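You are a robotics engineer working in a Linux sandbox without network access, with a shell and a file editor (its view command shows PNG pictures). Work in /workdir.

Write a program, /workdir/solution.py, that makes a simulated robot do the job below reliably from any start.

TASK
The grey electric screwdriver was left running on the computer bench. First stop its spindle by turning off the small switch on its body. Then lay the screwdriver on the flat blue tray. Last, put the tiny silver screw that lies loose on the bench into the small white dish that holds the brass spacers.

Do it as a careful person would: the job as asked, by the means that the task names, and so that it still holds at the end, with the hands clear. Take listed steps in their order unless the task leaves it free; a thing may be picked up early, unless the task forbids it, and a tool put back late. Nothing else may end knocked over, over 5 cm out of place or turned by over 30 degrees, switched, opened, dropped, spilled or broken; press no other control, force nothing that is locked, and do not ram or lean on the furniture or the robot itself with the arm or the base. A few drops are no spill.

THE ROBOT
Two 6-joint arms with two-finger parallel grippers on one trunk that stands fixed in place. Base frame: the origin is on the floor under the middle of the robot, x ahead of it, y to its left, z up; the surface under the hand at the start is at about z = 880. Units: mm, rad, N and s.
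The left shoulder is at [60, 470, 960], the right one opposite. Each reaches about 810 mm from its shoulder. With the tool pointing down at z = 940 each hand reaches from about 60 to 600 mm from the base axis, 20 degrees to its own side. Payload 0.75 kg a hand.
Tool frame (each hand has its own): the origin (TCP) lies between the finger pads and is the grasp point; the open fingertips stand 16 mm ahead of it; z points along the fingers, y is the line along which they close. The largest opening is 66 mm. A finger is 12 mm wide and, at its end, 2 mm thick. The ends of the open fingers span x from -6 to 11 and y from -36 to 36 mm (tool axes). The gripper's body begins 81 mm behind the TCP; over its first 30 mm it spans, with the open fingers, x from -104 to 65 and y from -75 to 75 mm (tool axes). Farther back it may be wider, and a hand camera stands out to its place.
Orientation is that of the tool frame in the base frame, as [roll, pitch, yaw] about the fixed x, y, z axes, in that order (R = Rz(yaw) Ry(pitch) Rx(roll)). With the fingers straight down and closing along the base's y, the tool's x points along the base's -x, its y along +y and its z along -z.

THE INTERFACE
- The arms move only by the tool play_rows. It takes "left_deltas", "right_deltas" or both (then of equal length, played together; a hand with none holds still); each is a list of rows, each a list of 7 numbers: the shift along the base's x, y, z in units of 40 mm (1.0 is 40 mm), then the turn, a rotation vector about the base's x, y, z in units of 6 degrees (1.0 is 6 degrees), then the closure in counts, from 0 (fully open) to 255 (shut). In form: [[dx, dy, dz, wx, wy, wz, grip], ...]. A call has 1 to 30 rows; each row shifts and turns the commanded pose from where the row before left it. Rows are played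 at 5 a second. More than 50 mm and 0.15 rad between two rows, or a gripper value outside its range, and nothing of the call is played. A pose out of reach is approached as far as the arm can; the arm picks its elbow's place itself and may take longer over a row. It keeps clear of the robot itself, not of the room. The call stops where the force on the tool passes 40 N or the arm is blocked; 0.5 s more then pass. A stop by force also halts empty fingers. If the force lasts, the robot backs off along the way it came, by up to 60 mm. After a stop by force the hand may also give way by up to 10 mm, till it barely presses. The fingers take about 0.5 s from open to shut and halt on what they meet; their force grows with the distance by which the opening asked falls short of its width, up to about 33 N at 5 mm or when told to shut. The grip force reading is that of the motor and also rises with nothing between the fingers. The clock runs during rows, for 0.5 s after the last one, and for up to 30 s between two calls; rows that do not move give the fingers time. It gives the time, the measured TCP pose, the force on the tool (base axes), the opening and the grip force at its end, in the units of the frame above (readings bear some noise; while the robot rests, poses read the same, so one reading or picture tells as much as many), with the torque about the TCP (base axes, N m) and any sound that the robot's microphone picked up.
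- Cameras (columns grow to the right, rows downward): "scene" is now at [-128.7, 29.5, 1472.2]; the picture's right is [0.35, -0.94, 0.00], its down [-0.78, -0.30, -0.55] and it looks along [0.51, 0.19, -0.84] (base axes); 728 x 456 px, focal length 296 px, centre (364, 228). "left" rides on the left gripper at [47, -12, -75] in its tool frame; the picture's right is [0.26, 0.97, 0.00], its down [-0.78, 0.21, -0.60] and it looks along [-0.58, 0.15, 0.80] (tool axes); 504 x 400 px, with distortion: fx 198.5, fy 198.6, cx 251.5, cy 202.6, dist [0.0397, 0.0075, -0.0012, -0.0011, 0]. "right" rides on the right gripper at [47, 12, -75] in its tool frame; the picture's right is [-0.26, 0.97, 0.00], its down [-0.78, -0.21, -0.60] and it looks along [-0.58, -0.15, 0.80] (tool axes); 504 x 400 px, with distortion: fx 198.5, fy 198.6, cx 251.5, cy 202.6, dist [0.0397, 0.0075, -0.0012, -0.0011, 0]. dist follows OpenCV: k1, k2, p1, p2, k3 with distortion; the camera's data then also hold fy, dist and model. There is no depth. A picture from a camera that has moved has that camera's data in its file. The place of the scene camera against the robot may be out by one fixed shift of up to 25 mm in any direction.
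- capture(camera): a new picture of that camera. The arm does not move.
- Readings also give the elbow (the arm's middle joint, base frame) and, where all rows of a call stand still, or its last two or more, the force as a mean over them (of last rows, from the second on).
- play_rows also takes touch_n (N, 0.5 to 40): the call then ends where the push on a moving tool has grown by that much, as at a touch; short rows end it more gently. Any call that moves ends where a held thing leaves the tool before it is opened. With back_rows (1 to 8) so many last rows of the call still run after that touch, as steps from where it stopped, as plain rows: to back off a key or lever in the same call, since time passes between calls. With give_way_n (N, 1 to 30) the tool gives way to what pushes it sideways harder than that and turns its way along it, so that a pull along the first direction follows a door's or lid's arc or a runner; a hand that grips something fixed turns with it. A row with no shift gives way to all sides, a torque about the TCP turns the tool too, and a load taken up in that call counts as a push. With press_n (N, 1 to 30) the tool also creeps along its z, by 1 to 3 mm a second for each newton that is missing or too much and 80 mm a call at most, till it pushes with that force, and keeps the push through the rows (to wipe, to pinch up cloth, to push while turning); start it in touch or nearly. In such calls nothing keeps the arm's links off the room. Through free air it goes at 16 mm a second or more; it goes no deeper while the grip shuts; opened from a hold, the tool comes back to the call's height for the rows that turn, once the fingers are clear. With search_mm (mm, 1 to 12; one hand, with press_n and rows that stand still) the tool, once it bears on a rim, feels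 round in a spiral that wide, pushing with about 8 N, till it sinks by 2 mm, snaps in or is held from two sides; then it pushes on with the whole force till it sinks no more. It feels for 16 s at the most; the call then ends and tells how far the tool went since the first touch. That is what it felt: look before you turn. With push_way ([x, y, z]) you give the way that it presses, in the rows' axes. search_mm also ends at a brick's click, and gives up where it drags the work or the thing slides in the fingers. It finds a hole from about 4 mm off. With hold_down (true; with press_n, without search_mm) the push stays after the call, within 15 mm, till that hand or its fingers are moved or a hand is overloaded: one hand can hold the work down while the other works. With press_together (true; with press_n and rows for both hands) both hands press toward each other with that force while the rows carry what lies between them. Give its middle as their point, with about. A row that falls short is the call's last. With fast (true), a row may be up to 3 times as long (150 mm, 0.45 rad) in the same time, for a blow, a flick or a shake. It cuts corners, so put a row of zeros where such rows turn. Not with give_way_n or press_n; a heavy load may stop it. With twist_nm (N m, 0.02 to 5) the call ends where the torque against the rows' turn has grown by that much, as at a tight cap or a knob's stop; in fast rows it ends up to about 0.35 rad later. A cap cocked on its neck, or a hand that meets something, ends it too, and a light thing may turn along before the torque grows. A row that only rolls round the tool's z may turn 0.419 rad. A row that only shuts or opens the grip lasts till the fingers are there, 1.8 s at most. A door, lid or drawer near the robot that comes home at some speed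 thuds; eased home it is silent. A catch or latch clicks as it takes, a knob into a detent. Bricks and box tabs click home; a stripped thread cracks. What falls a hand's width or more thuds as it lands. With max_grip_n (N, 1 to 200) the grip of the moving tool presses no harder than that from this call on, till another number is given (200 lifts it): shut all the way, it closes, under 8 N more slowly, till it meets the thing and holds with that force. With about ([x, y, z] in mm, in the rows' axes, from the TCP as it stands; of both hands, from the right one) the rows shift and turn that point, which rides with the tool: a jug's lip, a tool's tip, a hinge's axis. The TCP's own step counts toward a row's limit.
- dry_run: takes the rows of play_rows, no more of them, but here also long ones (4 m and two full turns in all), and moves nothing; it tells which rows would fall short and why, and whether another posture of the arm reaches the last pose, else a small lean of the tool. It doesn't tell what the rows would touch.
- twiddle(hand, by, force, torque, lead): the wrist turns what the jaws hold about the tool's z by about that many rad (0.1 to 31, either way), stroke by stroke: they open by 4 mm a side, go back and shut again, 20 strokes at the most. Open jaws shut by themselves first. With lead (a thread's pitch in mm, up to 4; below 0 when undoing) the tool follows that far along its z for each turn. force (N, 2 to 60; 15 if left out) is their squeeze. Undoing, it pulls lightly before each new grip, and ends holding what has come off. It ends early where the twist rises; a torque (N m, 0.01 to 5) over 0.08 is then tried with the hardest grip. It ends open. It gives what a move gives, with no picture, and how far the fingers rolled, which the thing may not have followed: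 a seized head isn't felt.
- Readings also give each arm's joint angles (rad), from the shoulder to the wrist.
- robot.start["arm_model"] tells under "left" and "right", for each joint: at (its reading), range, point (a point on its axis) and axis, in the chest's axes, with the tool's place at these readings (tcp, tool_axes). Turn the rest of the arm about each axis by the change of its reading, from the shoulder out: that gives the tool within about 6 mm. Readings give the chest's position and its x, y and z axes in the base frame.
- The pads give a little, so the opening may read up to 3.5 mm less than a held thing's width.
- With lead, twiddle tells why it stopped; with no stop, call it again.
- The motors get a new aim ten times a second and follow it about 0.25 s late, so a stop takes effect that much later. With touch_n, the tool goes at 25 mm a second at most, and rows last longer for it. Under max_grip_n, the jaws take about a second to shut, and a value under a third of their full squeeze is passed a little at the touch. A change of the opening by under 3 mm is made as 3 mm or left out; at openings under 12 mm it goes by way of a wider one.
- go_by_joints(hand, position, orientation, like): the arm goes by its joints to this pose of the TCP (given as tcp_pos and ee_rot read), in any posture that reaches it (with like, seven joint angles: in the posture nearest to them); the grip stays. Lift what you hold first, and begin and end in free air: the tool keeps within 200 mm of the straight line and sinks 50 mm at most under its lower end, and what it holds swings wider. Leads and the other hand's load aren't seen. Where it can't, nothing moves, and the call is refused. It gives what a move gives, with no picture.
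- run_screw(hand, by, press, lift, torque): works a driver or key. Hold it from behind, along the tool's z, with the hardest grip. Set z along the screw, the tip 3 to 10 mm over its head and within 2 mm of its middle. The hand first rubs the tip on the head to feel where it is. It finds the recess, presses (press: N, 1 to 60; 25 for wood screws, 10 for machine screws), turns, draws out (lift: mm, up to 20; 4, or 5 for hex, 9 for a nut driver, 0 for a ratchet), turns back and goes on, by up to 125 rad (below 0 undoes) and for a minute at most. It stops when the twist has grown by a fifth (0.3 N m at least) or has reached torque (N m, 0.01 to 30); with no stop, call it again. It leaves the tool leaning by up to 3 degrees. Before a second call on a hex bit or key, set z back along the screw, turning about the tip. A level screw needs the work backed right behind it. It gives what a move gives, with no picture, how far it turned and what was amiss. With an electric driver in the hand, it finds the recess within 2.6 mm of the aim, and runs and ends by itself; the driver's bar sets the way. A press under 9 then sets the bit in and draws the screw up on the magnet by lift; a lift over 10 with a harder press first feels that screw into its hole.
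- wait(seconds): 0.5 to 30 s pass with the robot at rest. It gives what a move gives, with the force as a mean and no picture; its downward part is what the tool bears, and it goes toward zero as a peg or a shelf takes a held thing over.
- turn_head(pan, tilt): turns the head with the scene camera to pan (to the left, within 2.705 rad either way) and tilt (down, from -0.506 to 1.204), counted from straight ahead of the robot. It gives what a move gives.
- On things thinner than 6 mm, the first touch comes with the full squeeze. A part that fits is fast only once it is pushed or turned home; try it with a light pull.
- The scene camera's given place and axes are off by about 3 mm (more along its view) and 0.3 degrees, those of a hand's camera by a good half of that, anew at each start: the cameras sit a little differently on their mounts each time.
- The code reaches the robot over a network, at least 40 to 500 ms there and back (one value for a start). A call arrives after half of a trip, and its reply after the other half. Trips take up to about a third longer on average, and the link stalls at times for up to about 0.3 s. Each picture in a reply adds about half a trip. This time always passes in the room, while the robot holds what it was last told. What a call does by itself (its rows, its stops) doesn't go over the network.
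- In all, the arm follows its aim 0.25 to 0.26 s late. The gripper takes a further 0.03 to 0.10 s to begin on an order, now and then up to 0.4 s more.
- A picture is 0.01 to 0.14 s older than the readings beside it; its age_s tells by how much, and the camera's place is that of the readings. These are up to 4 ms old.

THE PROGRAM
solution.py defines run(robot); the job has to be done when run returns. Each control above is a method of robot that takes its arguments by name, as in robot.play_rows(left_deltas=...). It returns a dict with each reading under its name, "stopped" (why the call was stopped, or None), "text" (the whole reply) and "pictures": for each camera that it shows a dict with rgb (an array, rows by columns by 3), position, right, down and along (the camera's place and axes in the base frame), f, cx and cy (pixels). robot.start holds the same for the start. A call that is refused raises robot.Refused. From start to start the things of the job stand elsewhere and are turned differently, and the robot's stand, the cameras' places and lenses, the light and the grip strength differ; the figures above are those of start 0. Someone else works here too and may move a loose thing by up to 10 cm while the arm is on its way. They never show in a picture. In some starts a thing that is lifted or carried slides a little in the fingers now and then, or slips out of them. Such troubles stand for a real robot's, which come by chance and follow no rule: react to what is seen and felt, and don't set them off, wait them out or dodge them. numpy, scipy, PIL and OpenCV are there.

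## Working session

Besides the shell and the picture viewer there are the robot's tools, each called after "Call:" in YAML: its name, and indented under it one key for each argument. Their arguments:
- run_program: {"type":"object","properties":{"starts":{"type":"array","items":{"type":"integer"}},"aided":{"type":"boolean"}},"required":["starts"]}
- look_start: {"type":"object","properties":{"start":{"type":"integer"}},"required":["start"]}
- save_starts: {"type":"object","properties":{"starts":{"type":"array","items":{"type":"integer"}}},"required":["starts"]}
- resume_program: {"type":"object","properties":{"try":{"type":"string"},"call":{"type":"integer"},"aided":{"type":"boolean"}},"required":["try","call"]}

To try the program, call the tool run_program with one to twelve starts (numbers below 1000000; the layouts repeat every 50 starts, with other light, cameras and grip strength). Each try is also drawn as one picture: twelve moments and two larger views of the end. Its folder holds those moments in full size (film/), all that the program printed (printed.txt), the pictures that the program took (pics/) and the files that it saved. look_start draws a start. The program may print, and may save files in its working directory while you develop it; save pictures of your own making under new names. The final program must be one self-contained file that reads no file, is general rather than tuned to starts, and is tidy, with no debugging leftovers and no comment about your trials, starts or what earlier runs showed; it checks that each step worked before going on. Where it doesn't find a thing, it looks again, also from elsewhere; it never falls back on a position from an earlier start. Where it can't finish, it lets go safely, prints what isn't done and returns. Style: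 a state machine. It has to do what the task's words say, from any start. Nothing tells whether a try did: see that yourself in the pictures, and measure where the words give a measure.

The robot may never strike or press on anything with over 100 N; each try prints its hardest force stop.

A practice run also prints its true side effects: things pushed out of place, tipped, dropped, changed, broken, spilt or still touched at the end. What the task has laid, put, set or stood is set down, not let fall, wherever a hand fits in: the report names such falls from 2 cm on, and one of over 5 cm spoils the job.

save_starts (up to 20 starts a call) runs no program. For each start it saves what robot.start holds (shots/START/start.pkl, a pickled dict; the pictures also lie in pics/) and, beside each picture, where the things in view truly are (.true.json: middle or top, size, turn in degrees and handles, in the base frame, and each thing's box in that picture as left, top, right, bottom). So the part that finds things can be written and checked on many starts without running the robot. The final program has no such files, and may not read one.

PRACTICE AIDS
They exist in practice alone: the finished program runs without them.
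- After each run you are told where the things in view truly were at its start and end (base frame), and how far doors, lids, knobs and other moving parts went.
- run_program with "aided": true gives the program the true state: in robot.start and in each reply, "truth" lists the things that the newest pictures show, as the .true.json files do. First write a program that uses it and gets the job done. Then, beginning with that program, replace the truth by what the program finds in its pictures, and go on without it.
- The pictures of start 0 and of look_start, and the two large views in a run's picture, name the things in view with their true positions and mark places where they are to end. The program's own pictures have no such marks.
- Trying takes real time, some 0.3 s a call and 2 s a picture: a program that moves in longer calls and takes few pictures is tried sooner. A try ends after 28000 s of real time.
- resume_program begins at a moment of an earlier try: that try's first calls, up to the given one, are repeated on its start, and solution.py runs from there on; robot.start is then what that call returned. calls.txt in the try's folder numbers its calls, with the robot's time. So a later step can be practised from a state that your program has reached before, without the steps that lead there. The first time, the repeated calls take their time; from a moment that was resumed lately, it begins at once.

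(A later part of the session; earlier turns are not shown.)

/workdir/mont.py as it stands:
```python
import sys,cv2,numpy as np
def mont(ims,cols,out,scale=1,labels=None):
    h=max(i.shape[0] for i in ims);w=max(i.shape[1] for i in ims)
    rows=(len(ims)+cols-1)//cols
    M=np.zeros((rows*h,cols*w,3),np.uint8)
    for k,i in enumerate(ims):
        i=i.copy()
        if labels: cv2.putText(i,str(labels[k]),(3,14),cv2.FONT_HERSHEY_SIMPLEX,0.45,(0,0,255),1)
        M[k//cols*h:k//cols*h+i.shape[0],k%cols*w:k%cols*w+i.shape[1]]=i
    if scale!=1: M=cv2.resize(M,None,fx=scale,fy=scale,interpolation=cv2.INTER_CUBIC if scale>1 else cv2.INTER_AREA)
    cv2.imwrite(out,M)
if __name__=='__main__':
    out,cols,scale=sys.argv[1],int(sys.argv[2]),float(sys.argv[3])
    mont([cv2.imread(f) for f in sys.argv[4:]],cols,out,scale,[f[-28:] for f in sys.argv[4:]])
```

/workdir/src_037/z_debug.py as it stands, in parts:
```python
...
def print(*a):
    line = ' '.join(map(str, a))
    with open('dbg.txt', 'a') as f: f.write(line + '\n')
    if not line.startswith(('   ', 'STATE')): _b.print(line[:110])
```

Call:
run_program:
  starts: [1204,2309,3413,4518,5622,6726,7831,8935,9044,10146]

```text
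start 1204: the program ran to its end; ended at 215 s after 221 calls; force stops 0; side effects: none; picture: runs/038_start1204/film.png
truly, at the start (base frame, mm): electric screwdriver middle [490.0, 182.0, 893.0], turned 90.0 degrees; repair tray middle [429.0, -119.0, 887.0], turned 11.0 degrees; hex screw middle [316.0, 264.0, 884.0], turned -50.0 degrees; parts dish middle [397.0, 114.0, 887.0], turned 36.0 degrees; brass board spacer middle [396.0, 132.0, 887.0], turned 89.0 degrees; laptop service hatch middle [440.0, -392.0, 912.0], turned to -0.0 degrees (shut 0.0, open 110.0); patch cable middle [380.0, 430.0, 883.0]; brass board spacer middle [370.0, 102.0, 887.0], turned 43.0 degrees; brass board spacer middle [426.0, 127.0, 887.0], turned 112.0 degrees; laptop base middle [448.0, -430.0, 895.0], turned -90.0 degrees; brass board spacer middle [399.0, 100.0, 887.0], turned 66.0 degrees; network plug middle [527.0, 370.0, 886.0], turned -90.0 degrees; crimping press lever middle [671.0, 180.0, 1087.0], turned to -0.0 degrees (shut 0.0, open 50.0); cable lug middle [600.0, 320.0, 887.0], turned 90.0 degrees; network plug middle [527.0, 490.0, 886.0], turned -90.0 degrees; cable tester power switch middle [684.0, 387.0, 923.0], turned to -28.0 degrees (shut -28.0, open 28.0)
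truly, at the end (base frame, mm): electric screwdriver switch middle [376.0, -159.0, 916.0], turned to -28.0 degrees (shut -28.0, open 28.0); electric screwdriver middle [431.0, -128.0, 897.0], turned 26.0 degrees; repair tray middle [429.0, -128.0, 887.0], turned 11.0 degrees; hex screw middle [380.0, 115.0, 888.0], turned -104.0 degrees; parts dish middle [396.0, 113.0, 887.0], turned 36.0 degrees; patch cable middle [380.0, 430.0, 883.0]; laptop service hatch middle [440.0, -392.0, 912.0], turned to -0.0 degrees (shut 0.0, open 110.0); laptop base middle [448.0, -430.0, 895.0], turned -90.0 degrees; network plug middle [527.0, 370.0, 886.0], turned -90.0 degrees; hard disk middle [350.0, 730.0, 965.0], turned -90.0 degrees; network plug middle [527.0, 490.0, 886.0], turned -90.0 degrees; hard disk middle [425.0, 730.0, 965.0], turned -90.0 degrees; brass board spacer middle [395.0, 132.0, 887.0], turned 88.0 degrees; disk rack middle [388.0, 730.0, 911.0], turned -90.0 degrees; cable lug middle [600.0, 320.0, 887.0], turned 90.0 degrees; brass board spacer middle [425.0, 127.0, 887.0], turned 111.0 degrees
truly, parts that move: laptop service hatch turns from 0 (shut) to 110 (open) degrees: -0 at the start, -0 to -0 on the way, -0 at the end; crimping press lever turns from 0 (shut) to 50 (open) degrees: -0 at the start, -0 to -0 on the way, -0 at the end; cable tester power switch turns from -28 (shut) to 28 (open) degrees: -28 at the start, -28 to -28 on the way, -28 at the end; electric screwdriver switch turns from -28 (shut) to 28 (open) degrees: 28 at the start, -28 to 28 on the way, -28 at the end; air duster switch turns from -28 (shut) to 28 (open) degrees: -28 at the start, -28 to -28 on the way, -28 at the end
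Done: the screwdriver is off and on the tray, the screw is in the dish.

start 2309: the program ran to its end; ended at 194 s after 166 calls; force stops 0; side effects: none; picture: runs/038_start2309/film.png
truly, at the start (base frame, mm): electric screwdriver switch middle [359.0, 219.0, 912.0], turned to 28.0 degrees (shut -28.0, open 28.0); electric screwdriver middle [391.0, 166.0, 893.0], turned -56.0 degrees; repair tray middle [358.0, -123.0, 887.0], turned 165.0 degrees; hex screw middle [258.0, 243.0, 884.0], turned -133.0 degrees; parts dish middle [266.0, 117.0, 887.0], turned -103.0 degrees; laptop service hatch middle [390.0, -392.0, 912.0], turned to -0.0 degrees (shut 0.0, open 110.0); laptop base middle [398.0, -430.0, 895.0], turned -90.0 degrees; patch cable middle [330.0, 430.0, 883.0]; network plug middle [477.0, 370.0, 886.0], turned -90.0 degrees; network plug middle [477.0, 490.0, 886.0], turned -90.0 degrees; cable lug middle [550.0, 320.0, 887.0], turned 90.0 degrees; crimping press lever middle [621.0, 180.0, 1087.0], turned to -0.0 degrees (shut 0.0, open 50.0); cable tester power switch middle [634.0, 387.0, 923.0], turned to -28.0 degrees (shut -28.0, open 28.0); hard disk middle [300.0, 730.0, 965.0], turned -90.0 degrees; hard disk middle [375.0, 730.0, 965.0], turned -90.0 degrees; audio lead middle [318.0, -814.0, 883.0]
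truly, at the end (base frame, mm): electric screwdriver switch middle [403.0, -85.0, 916.0], turned to -28.0 degrees (shut -28.0, open 28.0); electric screwdriver middle [342.0, -71.0, 897.0], turned 164.0 degrees; repair tray middle [357.0, -114.0, 887.0], turned 165.0 degrees; hex screw middle [276.0, 131.0, 888.0], turned -143.0 degrees; parts dish middle [268.0, 119.0, 887.0], turned -103.0 degrees; laptop service hatch middle [390.0, -392.0, 912.0], turned to -0.0 degrees (shut 0.0, open 110.0); patch cable middle [330.0, 430.0, 883.0]; laptop base middle [398.0, -430.0, 895.0], turned -90.0 degrees; network plug middle [477.0, 370.0, 886.0], turned -90.0 degrees; network plug middle [477.0, 490.0, 886.0], turned -90.0 degrees; hard disk middle [300.0, 730.0, 965.0], turned -90.0 degrees; brass board spacer middle [280.0, 146.0, 887.0], turned -96.0 degrees; hard disk middle [375.0, 730.0, 965.0], turned -90.0 degrees; cable lug middle [550.0, 320.0, 887.0], turned 90.0 degrees; brass board spacer middle [257.0, 128.0, 887.0], turned -73.0 degrees; brass board spacer middle [281.0, 106.0, 887.0], turned -50.0 degrees
truly, parts that move: electric screwdriver switch turns from -28 (shut) to 28 (open) degrees: 28 at the start, -28 to 28 on the way, -28 at the end; laptop service hatch turns from 0 (shut) to 110 (open) degrees: -0 at the start, -0 to -0 on the way, -0 at the end; crimping press lever turns from 0 (shut) to 50 (open) degrees: -0 at the start, -0 to -0 on the way, -0 at the end; cable tester power switch turns from -28 (shut) to 28 (open) degrees: -28 at the start, -28 to -28 on the way, -28 at the end
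Done: the screwdriver is off and on the tray, the screw is in the dish.

start 3413: the program ran to its end; ended at 250 s after 253 calls; force stops 0; side effects: none; picture: runs/038_start3413/film.png
truly, at the start (base frame, mm): electric screwdriver switch middle [379.0, 201.0, 912.0], turned to 28.0 degrees (shut -28.0, open 28.0); electric screwdriver middle [410.0, 146.0, 893.0], turned -57.0 degrees; repair tray middle [394.0, -118.0, 887.0], turned 13.0 degrees; hex screw middle [296.0, 278.0, 884.0], turned -15.0 degrees; parts dish middle [280.0, 129.0, 887.0], turned 82.0 degrees; brass board spacer middle [291.0, 159.0, 887.0], turned 158.0 degrees; laptop service hatch middle [390.0, -392.0, 912.0], turned to -0.0 degrees (shut 0.0, open 110.0); brass board spacer middle [266.0, 141.0, 887.0], turned 135.0 degrees; laptop base middle [398.0, -430.0, 895.0], turned -90.0 degrees; brass board spacer middle [292.0, 121.0, 887.0], turned 112.0 degrees; patch cable middle [330.0, 430.0, 883.0]; network plug middle [477.0, 370.0, 886.0], turned -90.0 degrees; crimping press lever middle [621.0, 180.0, 1087.0], turned to -0.0 degrees (shut 0.0, open 50.0); cable lug middle [550.0, 320.0, 887.0], turned 90.0 degrees; network plug middle [477.0, 490.0, 886.0], turned -90.0 degrees; cable tester power switch middle [634.0, 387.0, 923.0], turned to -28.0 degrees (shut -28.0, open 28.0)
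truly, at the end (base frame, mm): electric screwdriver switch middle [339.0, -135.0, 916.0], turned to -28.0 degrees (shut -28.0, open 28.0); electric screwdriver middle [399.0, -118.0, 897.0], turned 13.0 degrees; repair tray middle [394.0, -118.0, 887.0], turned 13.0 degrees; hex screw middle [266.0, 123.0, 888.0], turned -137.0 degrees; parts dish middle [281.0, 127.0, 887.0], turned 82.0 degrees; patch cable middle [330.0, 430.0, 883.0]; laptop service hatch middle [390.0, -392.0, 912.0], turned to -0.0 degrees (shut 0.0, open 110.0); laptop base middle [398.0, -430.0, 895.0], turned -90.0 degrees; network plug middle [477.0, 370.0, 886.0], turned -90.0 degrees; network plug middle [477.0, 490.0, 886.0], turned -90.0 degrees; hard disk middle [300.0, 730.0, 965.0], turned -90.0 degrees; hard disk middle [375.0, 730.0, 965.0], turned -90.0 degrees; brass board spacer middle [291.0, 157.0, 887.0], turned 158.0 degrees; cable lug middle [550.0, 320.0, 887.0], turned 90.0 degrees; brass board spacer middle [267.0, 140.0, 887.0], turned 135.0 degrees; brass board spacer middle [292.0, 119.0, 887.0], turned 112.0 degrees
truly, parts that move: electric screwdriver switch turns from -28 (shut) to 28 (open) degrees: 28 at the start, -28 to 28 on the way, -28 at the end; laptop service hatch turns from 0 (shut) to 110 (open) degrees: -0 at the start, -0 to -0 on the way, -0 at the end; crimping press lever turns from 0 (shut) to 50 (open) degrees: -0 at the start, -0 to -0 on the way, -0 at the end; cable tester power switch turns from -28 (shut) to 28 (open) degrees: -28 at the start, -28 to -28 on the way, -28 at the end
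Trouble: the left arm stopped: stopped in row 1 (left hand): the held thing left the tool; the commanded pose is now the measured one
Done: the screwdriver is off and on the tray, the screw is in the dish.

start 4518: the program ran to its end; ended at 238 s after 262 calls; force stops 0; side effects: none; picture: runs/038_start4518/film.png
truly, at the start (base frame, mm): electric screwdriver middle [452.0, 145.0, 893.0], turned -124.0 degrees; repair tray middle [440.0, -86.0, 887.0], turned -1.0 degrees; parts dish middle [292.0, 193.0, 887.0], turned -78.0 degrees; patch cable middle [380.0, 430.0, 883.0]; network plug middle [527.0, 370.0, 886.0], turned -90.0 degrees; laptop service hatch middle [440.0, -392.0, 912.0], turned to -0.0 degrees (shut 0.0, open 110.0); laptop base middle [448.0, -430.0, 895.0], turned -90.0 degrees; network plug middle [527.0, 490.0, 886.0], turned -90.0 degrees; cable lug middle [600.0, 320.0, 887.0], turned 90.0 degrees; crimping press lever middle [671.0, 180.0, 1087.0], turned to -0.0 degrees (shut 0.0, open 50.0); cable tester power switch middle [684.0, 387.0, 923.0], turned to -28.0 degrees (shut -28.0, open 28.0); hard disk middle [350.0, 730.0, 965.0], turned -90.0 degrees; hard disk middle [425.0, 730.0, 965.0], turned -90.0 degrees; cable tester middle [718.0, 430.0, 904.0], turned -90.0 degrees; crimping press middle [668.0, 180.0, 945.0], turned -90.0 degrees; disk rack middle [388.0, 730.0, 911.0], turned -90.0 degrees
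truly, at the end (base frame, mm): electric screwdriver switch middle [359.0, -44.0, 916.0], turned to -28.0 degrees (shut -28.0, open 28.0); electric screwdriver middle [421.0, -45.0, 897.0], turned -4.0 degrees; repair tray middle [433.0, -68.0, 887.0], turned -3.0 degrees; hex screw middle [298.0, 211.0, 888.0], turned 170.0 degrees; parts dish middle [289.0, 196.0, 887.0], turned -78.0 degrees; patch cable middle [380.0, 430.0, 883.0]; laptop service hatch middle [440.0, -392.0, 912.0], turned to -0.0 degrees (shut 0.0, open 110.0); laptop base middle [448.0, -430.0, 895.0], turned -90.0 degrees; brass board spacer middle [286.0, 222.0, 887.0], turned -71.0 degrees; brass board spacer middle [275.0, 199.0, 887.0], turned -48.0 degrees; brass board spacer middle [305.0, 188.0, 887.0], turned -25.0 degrees; network plug middle [527.0, 370.0, 886.0], turned -90.0 degrees; network plug middle [527.0, 490.0, 886.0], turned -90.0 degrees; brass board spacer middle [290.0, 164.0, 887.0], turned -1.0 degrees; hard disk middle [350.0, 730.0, 965.0], turned -90.0 degrees; hard disk middle [425.0, 730.0, 965.0], turned -90.0 degrees
truly, parts that move: laptop service hatch turns from 0 (shut) to 110 (open) degrees: -0 at the start, -0 to -0 on the way, -0 at the end; crimping press lever turns from 0 (shut) to 50 (open) degrees: -0 at the start, -0 to -0 on the way, -0 at the end; cable tester power switch turns from -28 (shut) to 28 (open) degrees: -28 at the start, -28 to -28 on the way, -28 at the end; air duster switch turns from -28 (shut) to 28 (open) degrees: -28 at the start, -28 to -28 on the way, -28 at the end; electric screwdriver switch turns from -28 (shut) to 28 (open) degrees: 28 at the start, -28 to 28 on the way, -28 at the end
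Done: the screwdriver is off and on the tray, the screw is in the dish.

start 5622: the program ran to its end; ended at 308 s after 260 calls; force stops 0; side effects: none; picture: runs/038_start5622/film.png
truly, at the start (base frame, mm): electric screwdriver switch middle [444.0, 268.0, 912.0], turned to 28.0 degrees (shut -28.0, open 28.0); electric screwdriver middle [448.0, 206.0, 893.0], turned -83.0 degrees; repair tray middle [416.0, -102.0, 887.0], turned -81.0 degrees; hex screw middle [354.0, 297.0, 884.0], turned -133.0 degrees; parts dish middle [315.0, 192.0, 887.0], turned 176.0 degrees; laptop service hatch middle [390.0, -392.0, 912.0], turned to -0.0 degrees (shut 0.0, open 110.0); laptop base middle [398.0, -430.0, 895.0], turned -90.0 degrees; patch cable middle [330.0, 430.0, 883.0]; network plug middle [477.0, 370.0, 886.0], turned -90.0 degrees; brass board spacer middle [322.0, 204.0, 887.0], turned -154.0 degrees; brass board spacer middle [284.0, 200.0, 887.0], turned -108.0 degrees; brass board spacer middle [344.0, 184.0, 887.0], turned -177.0 degrees; network plug middle [477.0, 490.0, 886.0], turned -90.0 degrees; brass board spacer middle [304.0, 177.0, 887.0], turned -131.0 degrees; crimping press lever middle [621.0, 180.0, 1087.0], turned to -0.0 degrees (shut 0.0, open 50.0); cable lug middle [550.0, 320.0, 887.0], turned 90.0 degrees
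truly, at the end (base frame, mm): electric screwdriver switch middle [392.0, -55.0, 916.0], turned to -28.0 degrees (shut -28.0, open 28.0); electric screwdriver middle [406.0, -116.0, 897.0], turned -80.0 degrees; repair tray middle [413.0, -104.0, 887.0], turned -81.0 degrees; hex screw middle [299.0, 209.0, 888.0], turned -113.0 degrees; parts dish middle [312.0, 199.0, 887.0], turned 176.0 degrees; patch cable middle [330.0, 430.0, 883.0]; laptop service hatch middle [390.0, -392.0, 912.0], turned to -0.0 degrees (shut 0.0, open 110.0); laptop base middle [398.0, -430.0, 895.0], turned -90.0 degrees; network plug middle [477.0, 370.0, 886.0], turned -90.0 degrees; brass board spacer middle [319.0, 211.0, 887.0], turned -154.0 degrees; network plug middle [477.0, 490.0, 886.0], turned -90.0 degrees; brass board spacer middle [281.0, 207.0, 887.0], turned -108.0 degrees; brass board spacer middle [300.0, 184.0, 887.0], turned -131.0 degrees; brass board spacer middle [340.0, 190.0, 887.0], turned -177.0 degrees; hard disk middle [300.0, 730.0, 965.0], turned -90.0 degrees; hard disk middle [375.0, 730.0, 965.0], turned -90.0 degrees
truly, parts that move: electric screwdriver switch turns from -28 (shut) to 28 (open) degrees: 28 at the start, -28 to 28 on the way, -28 at the end; laptop service hatch turns from 0 (shut) to 110 (open) degrees: -0 at the start, -0 to -0 on the way, -0 at the end; crimping press lever turns from 0 (shut) to 50 (open) degrees: -0 at the start, -0 to -0 on the way, -0 at the end; cable tester power switch turns from -28 (shut) to 28 (open) degrees: -28 at the start, -28 to -28 on the way, -28 at the end; air duster switch turns from -28 (shut) to 28 (open) degrees: -28 at the start, -28 to -28 on the way, -28 at the end
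Trouble: the screwdriver has moved
Done: the screwdriver is off and on the tray, the screw is in the dish.

start 6726: the program ran to its end; ended at 230 s after 239 calls; force stops 0; side effects: none; picture: runs/038_start6726/film.png
truly, at the start (base frame, mm): electric screwdriver switch middle [483.0, 115.0, 912.0], turned to 28.0 degrees (shut -28.0, open 28.0); electric screwdriver middle [475.0, 177.0, 893.0], turned 101.0 degrees; repair tray middle [430.0, -157.0, 887.0], turned 19.0 degrees; hex screw middle [366.0, 181.0, 884.0], turned -2.0 degrees; parts dish middle [352.0, 105.0, 887.0], turned 16.0 degrees; brass board spacer middle [322.0, 103.0, 887.0], turned 23.0 degrees; brass board spacer middle [358.0, 123.0, 887.0], turned 69.0 degrees; brass board spacer middle [349.0, 91.0, 887.0], turned 46.0 degrees; laptop service hatch middle [440.0, -442.0, 912.0], turned to -0.0 degrees (shut 0.0, open 110.0); laptop base middle [448.0, -480.0, 895.0], turned -90.0 degrees; patch cable middle [380.0, 380.0, 883.0]; network plug middle [527.0, 320.0, 886.0], turned -90.0 degrees; crimping press lever middle [671.0, 130.0, 1087.0], turned to -0.0 degrees (shut 0.0, open 50.0); cable lug middle [600.0, 270.0, 887.0], turned 90.0 degrees; network plug middle [527.0, 440.0, 886.0], turned -90.0 degrees
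truly, at the end (base frame, mm): electric screwdriver switch middle [480.0, -136.0, 916.0], turned to -28.0 degrees (shut -28.0, open 28.0); electric screwdriver middle [418.0, -144.0, 897.0], turned -176.0 degrees; repair tray middle [430.0, -157.0, 887.0], turned 19.0 degrees; hex screw middle [341.0, 111.0, 888.0], turned 50.0 degrees; parts dish middle [355.0, 109.0, 887.0], turned 15.0 degrees; patch cable middle [380.0, 380.0, 883.0]; laptop service hatch middle [440.0, -442.0, 912.0], turned to -0.0 degrees (shut 0.0, open 110.0); laptop base middle [448.0, -480.0, 895.0], turned -90.0 degrees; hard disk middle [350.0, 680.0, 965.0], turned -90.0 degrees; hard disk middle [425.0, 680.0, 965.0], turned -90.0 degrees; network plug middle [527.0, 440.0, 886.0], turned -90.0 degrees; network plug middle [527.0, 320.0, 886.0], turned -90.0 degrees; disk rack middle [388.0, 680.0, 911.0], turned -90.0 degrees; brass board spacer middle [360.0, 125.0, 887.0], turned 69.0 degrees; brass board spacer middle [325.0, 106.0, 887.0], turned 23.0 degrees; brass board spacer middle [386.0, 110.0, 887.0], turned 91.0 degrees
truly, parts that move: electric screwdriver switch turns from -28 (shut) to 28 (open) degrees: 28 at the start, -28 to 28 on the way, -28 at the end; laptop service hatch turns from 0 (shut) to 110 (open) degrees: -0 at the start, -0 to -0 on the way, -0 at the end; crimping press lever turns from 0 (shut) to 50 (open) degrees: -0 at the start, -0 to -0 on the way, -0 at the end; cable tester power switch turns from -28 (shut) to 28 (open) degrees: -28 at the start, -28 to -28 on the way, -28 at the end; air duster switch turns from -28 (shut) to 28 (open) degrees: -28 at the start, -28 to -28 on the way, -28 at the end
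Done: the screwdriver is off and on the tray, the screw is in the dish.

start 7831: the program ran to its end; ended at 233 s after 214 calls; force stops 0; side effects: none; picture: runs/038_start7831/film.png
truly, at the start (base frame, mm): electric screwdriver middle [457.0, 277.0, 893.0], turned 91.0 degrees; repair tray middle [328.0, -34.0, 887.0], turned -154.0 degrees; hex screw middle [282.0, 292.0, 884.0], turned 136.0 degrees; parts dish middle [319.0, 198.0, 887.0], turned 69.0 degrees; patch cable middle [330.0, 480.0, 883.0]; laptop service hatch middle [390.0, -342.0, 912.0], turned to -0.0 degrees (shut 0.0, open 110.0); laptop base middle [398.0, -380.0, 895.0], turned -90.0 degrees; network plug middle [477.0, 420.0, 886.0], turned -90.0 degrees; network plug middle [477.0, 540.0, 886.0], turned -90.0 degrees; brass board spacer middle [336.0, 225.0, 887.0], turned 145.0 degrees; brass board spacer middle [308.0, 213.0, 887.0], turned 122.0 degrees; brass board spacer middle [329.0, 187.0, 887.0], turned 99.0 degrees; cable lug middle [550.0, 370.0, 887.0], turned 90.0 degrees; brass board spacer middle [303.0, 173.0, 887.0], turned 76.0 degrees; hard disk middle [300.0, 780.0, 965.0], turned -90.0 degrees; crimping press lever middle [621.0, 230.0, 1087.0], turned to -0.0 degrees (shut 0.0, open 50.0)
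truly, at the end (base frame, mm): electric screwdriver switch middle [272.0, -52.0, 916.0], turned to -28.0 degrees (shut -28.0, open 28.0); electric screwdriver middle [318.0, -9.0, 897.0], turned 40.0 degrees; repair tray middle [321.0, -25.0, 887.0], turned -155.0 degrees; hex screw middle [308.0, 201.0, 886.0], turned -159.0 degrees; parts dish middle [319.0, 204.0, 887.0], turned 69.0 degrees; patch cable middle [330.0, 480.0, 883.0]; laptop service hatch middle [390.0, -342.0, 912.0], turned to -0.0 degrees (shut 0.0, open 110.0); laptop base middle [398.0, -380.0, 895.0], turned -90.0 degrees; network plug middle [477.0, 420.0, 886.0], turned -90.0 degrees; brass board spacer middle [335.0, 230.0, 887.0], turned 145.0 degrees; brass board spacer middle [307.0, 219.0, 887.0], turned 122.0 degrees; network plug middle [477.0, 540.0, 886.0], turned -90.0 degrees; brass board spacer middle [328.0, 193.0, 887.0], turned 99.0 degrees; brass board spacer middle [302.0, 179.0, 887.0], turned 76.0 degrees; cable lug middle [550.0, 370.0, 887.0], turned 90.0 degrees; crimping press lever middle [621.0, 230.0, 1087.0], turned to -0.0 degrees (shut 0.0, open 50.0)
truly, parts that move: laptop service hatch turns from 0 (shut) to 110 (open) degrees: -0 at the start, -0 to -0 on the way, -0 at the end; crimping press lever turns from 0 (shut) to 50 (open) degrees: -0 at the start, -0 to -0 on the way, -0 at the end; cable tester power switch turns from -28 (shut) to 28 (open) degrees: -28 at the start, -28 to -28 on the way, -28 at the end; electric screwdriver switch turns from -28 (shut) to 28 (open) degrees: 28 at the start, -28 to 28 on the way, -28 at the end; air duster switch turns from -28 (shut) to 28 (open) degrees: -28 at the start, -28 to -28 on the way, -28 at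 the end
Trouble: the left arm stopped: stopped in row 1 (left hand): the held thing left the tool; the commanded pose is now the measured one
Done: the screwdriver is off and on the tray, the screw is in the dish.

start 8935: the program ran to its end; ended at 180 s after 180 calls; force stops 0; side effects: none; picture: runs/038_start8935/film.png
truly, at the start (base frame, mm): electric screwdriver switch middle [413.0, 213.0, 912.0], turned to 28.0 degrees (shut -28.0, open 28.0); electric screwdriver middle [410.0, 275.0, 893.0], turned 96.0 degrees; repair tray middle [372.0, -59.0, 887.0], turned 178.0 degrees; hex screw middle [305.0, 274.0, 884.0], turned -95.0 degrees; parts dish middle [325.0, 174.0, 887.0], turned -106.0 degrees; patch cable middle [330.0, 480.0, 883.0]; network plug middle [477.0, 420.0, 886.0], turned -90.0 degrees; laptop service hatch middle [390.0, -342.0, 912.0], turned to -0.0 degrees (shut 0.0, open 110.0); network plug middle [477.0, 540.0, 886.0], turned -90.0 degrees; laptop base middle [398.0, -380.0, 895.0], turned -90.0 degrees; cable lug middle [550.0, 370.0, 887.0], turned 90.0 degrees; brass board spacer middle [339.0, 200.0, 887.0], turned -99.0 degrees; brass board spacer middle [314.0, 184.0, 887.0], turned -76.0 degrees; cable tester power switch middle [634.0, 437.0, 923.0], turned to -28.0 degrees (shut -28.0, open 28.0); crimping press lever middle [621.0, 230.0, 1087.0], turned to -0.0 degrees (shut 0.0, open 50.0); hard disk middle [300.0, 780.0, 965.0], turned -90.0 degrees
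truly, at the end (base frame, mm): electric screwdriver switch middle [418.0, -27.0, 916.0], turned to -28.0 degrees (shut -28.0, open 28.0); electric screwdriver middle [355.0, -28.0, 897.0], turned 177.0 degrees; repair tray middle [370.0, -50.0, 887.0], turned 179.0 degrees; hex screw middle [334.0, 181.0, 888.0], turned -146.0 degrees; parts dish middle [323.0, 175.0, 887.0], turned -106.0 degrees; patch cable middle [330.0, 480.0, 883.0]; laptop service hatch middle [390.0, -342.0, 912.0], turned to -0.0 degrees (shut 0.0, open 110.0); laptop base middle [398.0, -380.0, 895.0], turned -90.0 degrees; network plug middle [477.0, 420.0, 886.0], turned -90.0 degrees; brass board spacer middle [338.0, 202.0, 887.0], turned -98.0 degrees; network plug middle [477.0, 540.0, 886.0], turned -90.0 degrees; brass board spacer middle [313.0, 185.0, 887.0], turned -76.0 degrees; brass board spacer middle [336.0, 161.0, 887.0], turned -53.0 degrees; cable lug middle [550.0, 370.0, 887.0], turned 90.0 degrees; brass board spacer middle [309.0, 147.0, 887.0], turned -30.0 degrees; crimping press lever middle [621.0, 230.0, 1087.0], turned to -0.0 degrees (shut 0.0, open 50.0)
truly, parts that move: electric screwdriver switch turns from -28 (shut) to 28 (open) degrees: 28 at the start, -28 to 28 on the way, -28 at the end; laptop service hatch turns from 0 (shut) to 110 (open) degrees: -0 at the start, -0 to -0 on the way, -0 at the end; cable tester power switch turns from -28 (shut) to 28 (open) degrees: -28 at the start, -28 to -28 on the way, -28 at the end; crimping press lever turns from 0 (shut) to 50 (open) degrees: -0 at the start, -0 to -0 on the way, -0 at the end
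Trouble: the screw has moved
Done: the screwdriver is off and on the tray, the screw is in the dish.

start 9044: the program ran to its end; ended at 223 s after 223 calls; force stops 0; side effects: none; picture: runs/038_start9044/film.png
truly, at the start (base frame, mm): electric screwdriver middle [472.0, 221.0, 893.0], turned 103.0 degrees; repair tray middle [389.0, -113.0, 887.0], turned 88.0 degrees; hex screw middle [332.0, 319.0, 884.0], turned 28.0 degrees; parts dish middle [363.0, 166.0, 887.0], turned 144.0 degrees; patch cable middle [380.0, 430.0, 883.0]; laptop service hatch middle [440.0, -392.0, 912.0], turned to -0.0 degrees (shut 0.0, open 110.0); network plug middle [527.0, 370.0, 886.0], turned -90.0 degrees; brass board spacer middle [342.0, 189.0, 887.0], turned -140.0 degrees; laptop base middle [448.0, -430.0, 895.0], turned -90.0 degrees; brass board spacer middle [376.0, 173.0, 887.0], turned 174.0 degrees; brass board spacer middle [346.0, 160.0, 887.0], turned -163.0 degrees; network plug middle [527.0, 490.0, 886.0], turned -90.0 degrees; brass board spacer middle [383.0, 144.0, 887.0], turned 151.0 degrees; cable lug middle [600.0, 320.0, 887.0], turned 90.0 degrees; crimping press lever middle [671.0, 180.0, 1087.0], turned to -0.0 degrees (shut 0.0, open 50.0); cable tester power switch middle [684.0, 387.0, 923.0], turned to -28.0 degrees (shut -28.0, open 28.0)
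truly, at the end (base frame, mm): electric screwdriver middle [368.0, -86.0, 897.0], turned -90.0 degrees; repair tray middle [389.0, -113.0, 887.0], turned 88.0 degrees; hex screw middle [370.0, 145.0, 888.0], turned 28.0 degrees; parts dish middle [362.0, 169.0, 887.0], turned 144.0 degrees; laptop service hatch middle [440.0, -392.0, 912.0], turned to -0.0 degrees (shut 0.0, open 110.0); patch cable middle [380.0, 430.0, 883.0]; laptop base middle [448.0, -430.0, 895.0], turned -90.0 degrees; brass board spacer middle [340.0, 192.0, 887.0], turned -141.0 degrees; network plug middle [527.0, 370.0, 886.0], turned -90.0 degrees; network plug middle [527.0, 490.0, 886.0], turned -90.0 degrees; hard disk middle [350.0, 730.0, 965.0], turned -90.0 degrees; brass board spacer middle [375.0, 175.0, 887.0], turned 174.0 degrees; brass board spacer middle [344.0, 162.0, 887.0], turned -163.0 degrees; hard disk middle [425.0, 730.0, 965.0], turned -90.0 degrees; brass board spacer middle [381.0, 146.0, 887.0], turned 151.0 degrees; disk rack middle [388.0, 730.0, 911.0], turned -90.0 degrees
truly, parts that move: laptop service hatch turns from 0 (shut) to 110 (open) degrees: -0 at the start, -0 to -0 on the way, -0 at the end; crimping press lever turns from 0 (shut) to 50 (open) degrees: -0 at the start, -0 to -0 on the way, -0 at the end; cable tester power switch turns from -28 (shut) to 28 (open) degrees: -28 at the start, -28 to -28 on the way, -28 at the end; electric screwdriver switch turns from -28 (shut) to 28 (open) degrees: 28 at the start, -28 to 28 on the way, -28 at the end; air duster switch turns from -28 (shut) to 28 (open) degrees: -28 at the start, -28 to -28 on the way, -28 at the end
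Trouble: the dish has moved
Done: the screwdriver is off and on the tray, the screw is in the dish.

start 10146: the program ran to its end; ended at 331 s after 277 calls; force stops 0; side effects: none; picture: runs/038_start10146/film.png
truly, at the start (base frame, mm): electric screwdriver middle [510.0, 115.0, 893.0], turned -91.0 degrees; repair tray middle [405.0, -136.0, 887.0], turned -5.0 degrees; hex screw middle [318.0, 210.0, 884.0], turned 24.0 degrees; parts dish middle [323.0, 136.0, 887.0], turned 175.0 degrees; laptop service hatch middle [440.0, -442.0, 912.0], turned to -0.0 degrees (shut 0.0, open 110.0); patch cable middle [380.0, 380.0, 883.0]; brass board spacer middle [331.0, 148.0, 887.0], turned -155.0 degrees; brass board spacer middle [293.0, 145.0, 887.0], turned -109.0 degrees; laptop base middle [448.0, -480.0, 895.0], turned -90.0 degrees; brass board spacer middle [351.0, 127.0, 887.0], turned -178.0 degrees; brass board spacer middle [311.0, 122.0, 887.0], turned -132.0 degrees; network plug middle [527.0, 320.0, 886.0], turned -90.0 degrees; network plug middle [527.0, 440.0, 886.0], turned -90.0 degrees; cable lug middle [600.0, 270.0, 887.0], turned 90.0 degrees; crimping press lever middle [671.0, 130.0, 1087.0], turned to -0.0 degrees (shut 0.0, open 50.0); cable tester power switch middle [684.0, 337.0, 923.0], turned to -28.0 degrees (shut -28.0, open 28.0)
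truly, at the end (base frame, mm): electric screwdriver switch middle [347.0, -149.0, 916.0], turned to -28.0 degrees (shut -28.0, open 28.0); electric screwdriver middle [408.0, -134.0, 897.0], turned 10.0 degrees; repair tray middle [405.0, -136.0, 887.0], turned -5.0 degrees; hex screw middle [317.0, 149.0, 888.0], turned 42.0 degrees; parts dish middle [324.0, 136.0, 887.0], turned 175.0 degrees; patch cable middle [380.0, 380.0, 883.0]; laptop service hatch middle [440.0, -442.0, 912.0], turned to -0.0 degrees (shut 0.0, open 110.0); laptop base middle [448.0, -480.0, 895.0], turned -90.0 degrees; hard disk middle [350.0, 680.0, 965.0], turned -90.0 degrees; hard disk middle [425.0, 680.0, 965.0], turned -90.0 degrees; network plug middle [527.0, 440.0, 886.0], turned -90.0 degrees; network plug middle [527.0, 320.0, 886.0], turned -90.0 degrees; brass board spacer middle [293.0, 145.0, 887.0], turned -109.0 degrees; brass board spacer middle [331.0, 148.0, 887.0], turned -155.0 degrees; disk rack middle [388.0, 680.0, 911.0], turned -90.0 degrees; brass board spacer middle [312.0, 122.0, 887.0], turned -132.0 degrees
truly, parts that move: laptop service hatch turns from 0 (shut) to 110 (open) degrees: -0 at the start, -0 to -0 on the way, -0 at the end; crimping press lever turns from 0 (shut) to 50 (open) degrees: -0 at the start, -0 to -0 on the way, -0 at the end; cable tester power switch turns from -28 (shut) to 28 (open) degrees: -28 at the start, -28 to -28 on the way, -28 at the end; electric screwdriver switch turns from -28 (shut) to 28 (open) degrees: 28 at the start, -28 to 28 on the way, -28 at the end; air duster switch turns from -28 (shut) to 28 (open) degrees: -28 at the start, -28 to -28 on the way, -28 at the end
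Trouble: the screwdriver has moved
Done: the screwdriver is off and on the tray, the screw is in the dish.
```

```bash
cd /workdir && md5sum solution.py runs/038_start1204/solution.py && python3 - <<'E'
import numpy as np,glob,cv2
from mont import mont
T={1204:((431,-128,26),(429,-128,11),(380,115),(396,113,36)),2309:((342,-71,164),(357,-114,165),(276,131),(268,119,-103)),
3413:((399,-118,13),(394,-118,13),(266,123),(281,127,82)),4518:((421,-45,-4),(433,-68,-3),(298,211),(289,196,-78)),
5622:((406,-116,-80),(413,-104,-81),(299,209),(312,199,176)),6726:((418,-144,-176),(430,-157,19),(341,111),(355,109,15)),
7831:((318,-9,40),(321,-25,-155),(308,201),(319,204,69)),8935:((355,-28,177),(370,-50,179),(334,181),(323,175,-106)),
9044:((368,-86,-90),(389,-113,88),(370,145),(362,169,144)),10146:((408,-134,10),(405,-136,-5),(317,149),(324,136,175))}
def R(a): a=np.radians(a); return np.array([[np.cos(a),-np.sin(a)],[np.sin(a),np.cos(a)]])
F=np.array([[x,y] for x in(-92,50) for y in(-13,13)]+[[93,0]])
ims=[];lab=[]
for s,(d,t,sc,di) in T.items():
    c=(F@R(d[2]).T+d[:2]-np.array(t[:2]))@R(t[2]); q=(np.array(sc)-di[:2])@R(di[2])
    print(s,'driver margin %.0f'%([150,95]-abs(c)).min(),'screw margin %.0f'%([50,35]-abs(q)).min())
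    fs=sorted(glob.glob(f'runs/038_start{s}/pics/*.png'))
    ims+= [cv2.resize(cv2.imread(fs[-1])[110:390,230:582],(504,400)),cv2.imread(fs[-2])];lab+=[str(s),'']
mont(ims,5 if 0 else 4,'v/a.png',0.62,lab)
for s in (3413,7831): print(s,' '.join(f.split('/')[-1][:-4] for f in sorted(glob.glob(f'runs/038_start{s}/pics/*.png'))))
E
```

```text
fc8a1ea222cfec87068d8e53ea976ad6  solution.py
fc8a1ea222cfec87068d8e53ea976ad6  runs/038_start1204/solution.py
1204 driver margin 58 screw margin 24
2309 driver margin 31 screw margin 30
3413 driver margin 52 screw margin 21
4518 driver margin 45 screw margin 23
5622 driver margin 46 screw margin 26
6726 driver margin 53 screw margin 29
7831 driver margin 54 screw margin 26
8935 driver margin 42 screw margin 26
9044 driver margin 31 screw margin 20
10146 driver margin 57 screw margin 23
3413 000_left 000_right 000_scene 004_scene 009_left 010_scene 015_left 029_left 045_scene 050_left 051_scene 055_left 058_left 070_left 075_left 080_right 087_right 091_right 108_left 112_left 113_scene 147_scene 152_right 153_scene 155_right 159_right 167_right 168_scene 172_right 205_scene 208_left 211_left 214_left 217_left 235_left 236_scene 239_left 243_left 246_left 274_scene 278_left 282_scene
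7831 000_left 000_right 000_scene 004_scene 009_left 010_scene 015_left 020_left 035_left 044_scene 049_left 050_scene 055_left 060_left 080_left 087_left 093_right 101_right 107_right 124_left 128_left 129_scene 139_left 165_scene 168_left 172_left 174_left 177_left 193_left 195_scene 199_left 203_left 207_left 235_scene 239_left 243_scene
```

View /workdir/v/a.png

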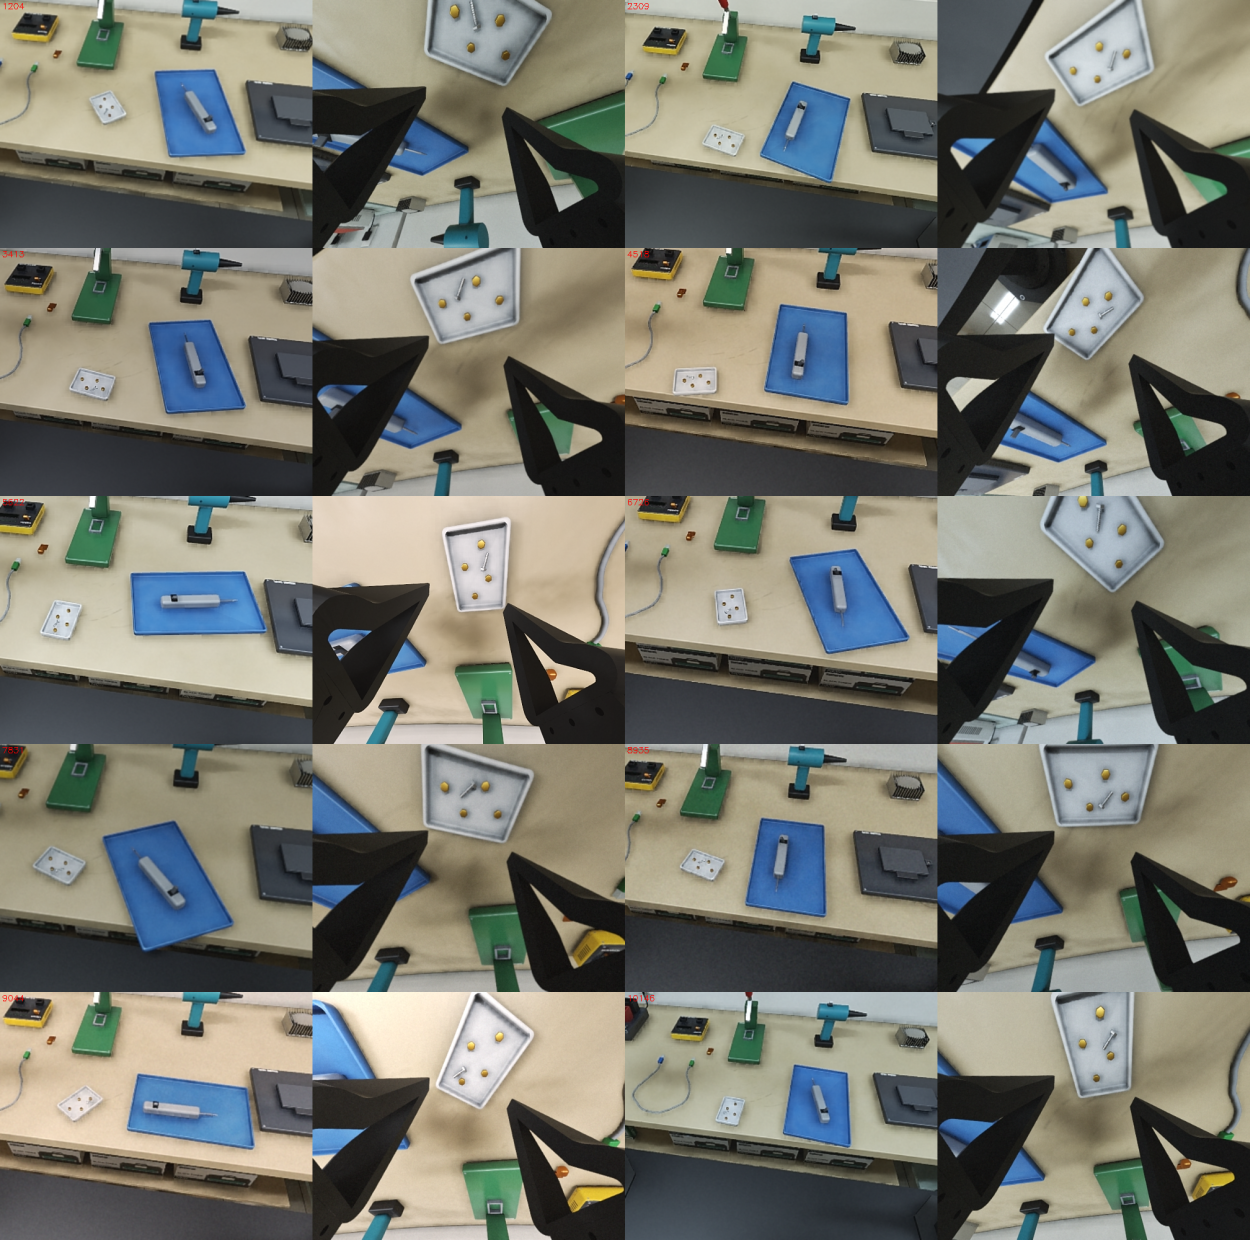

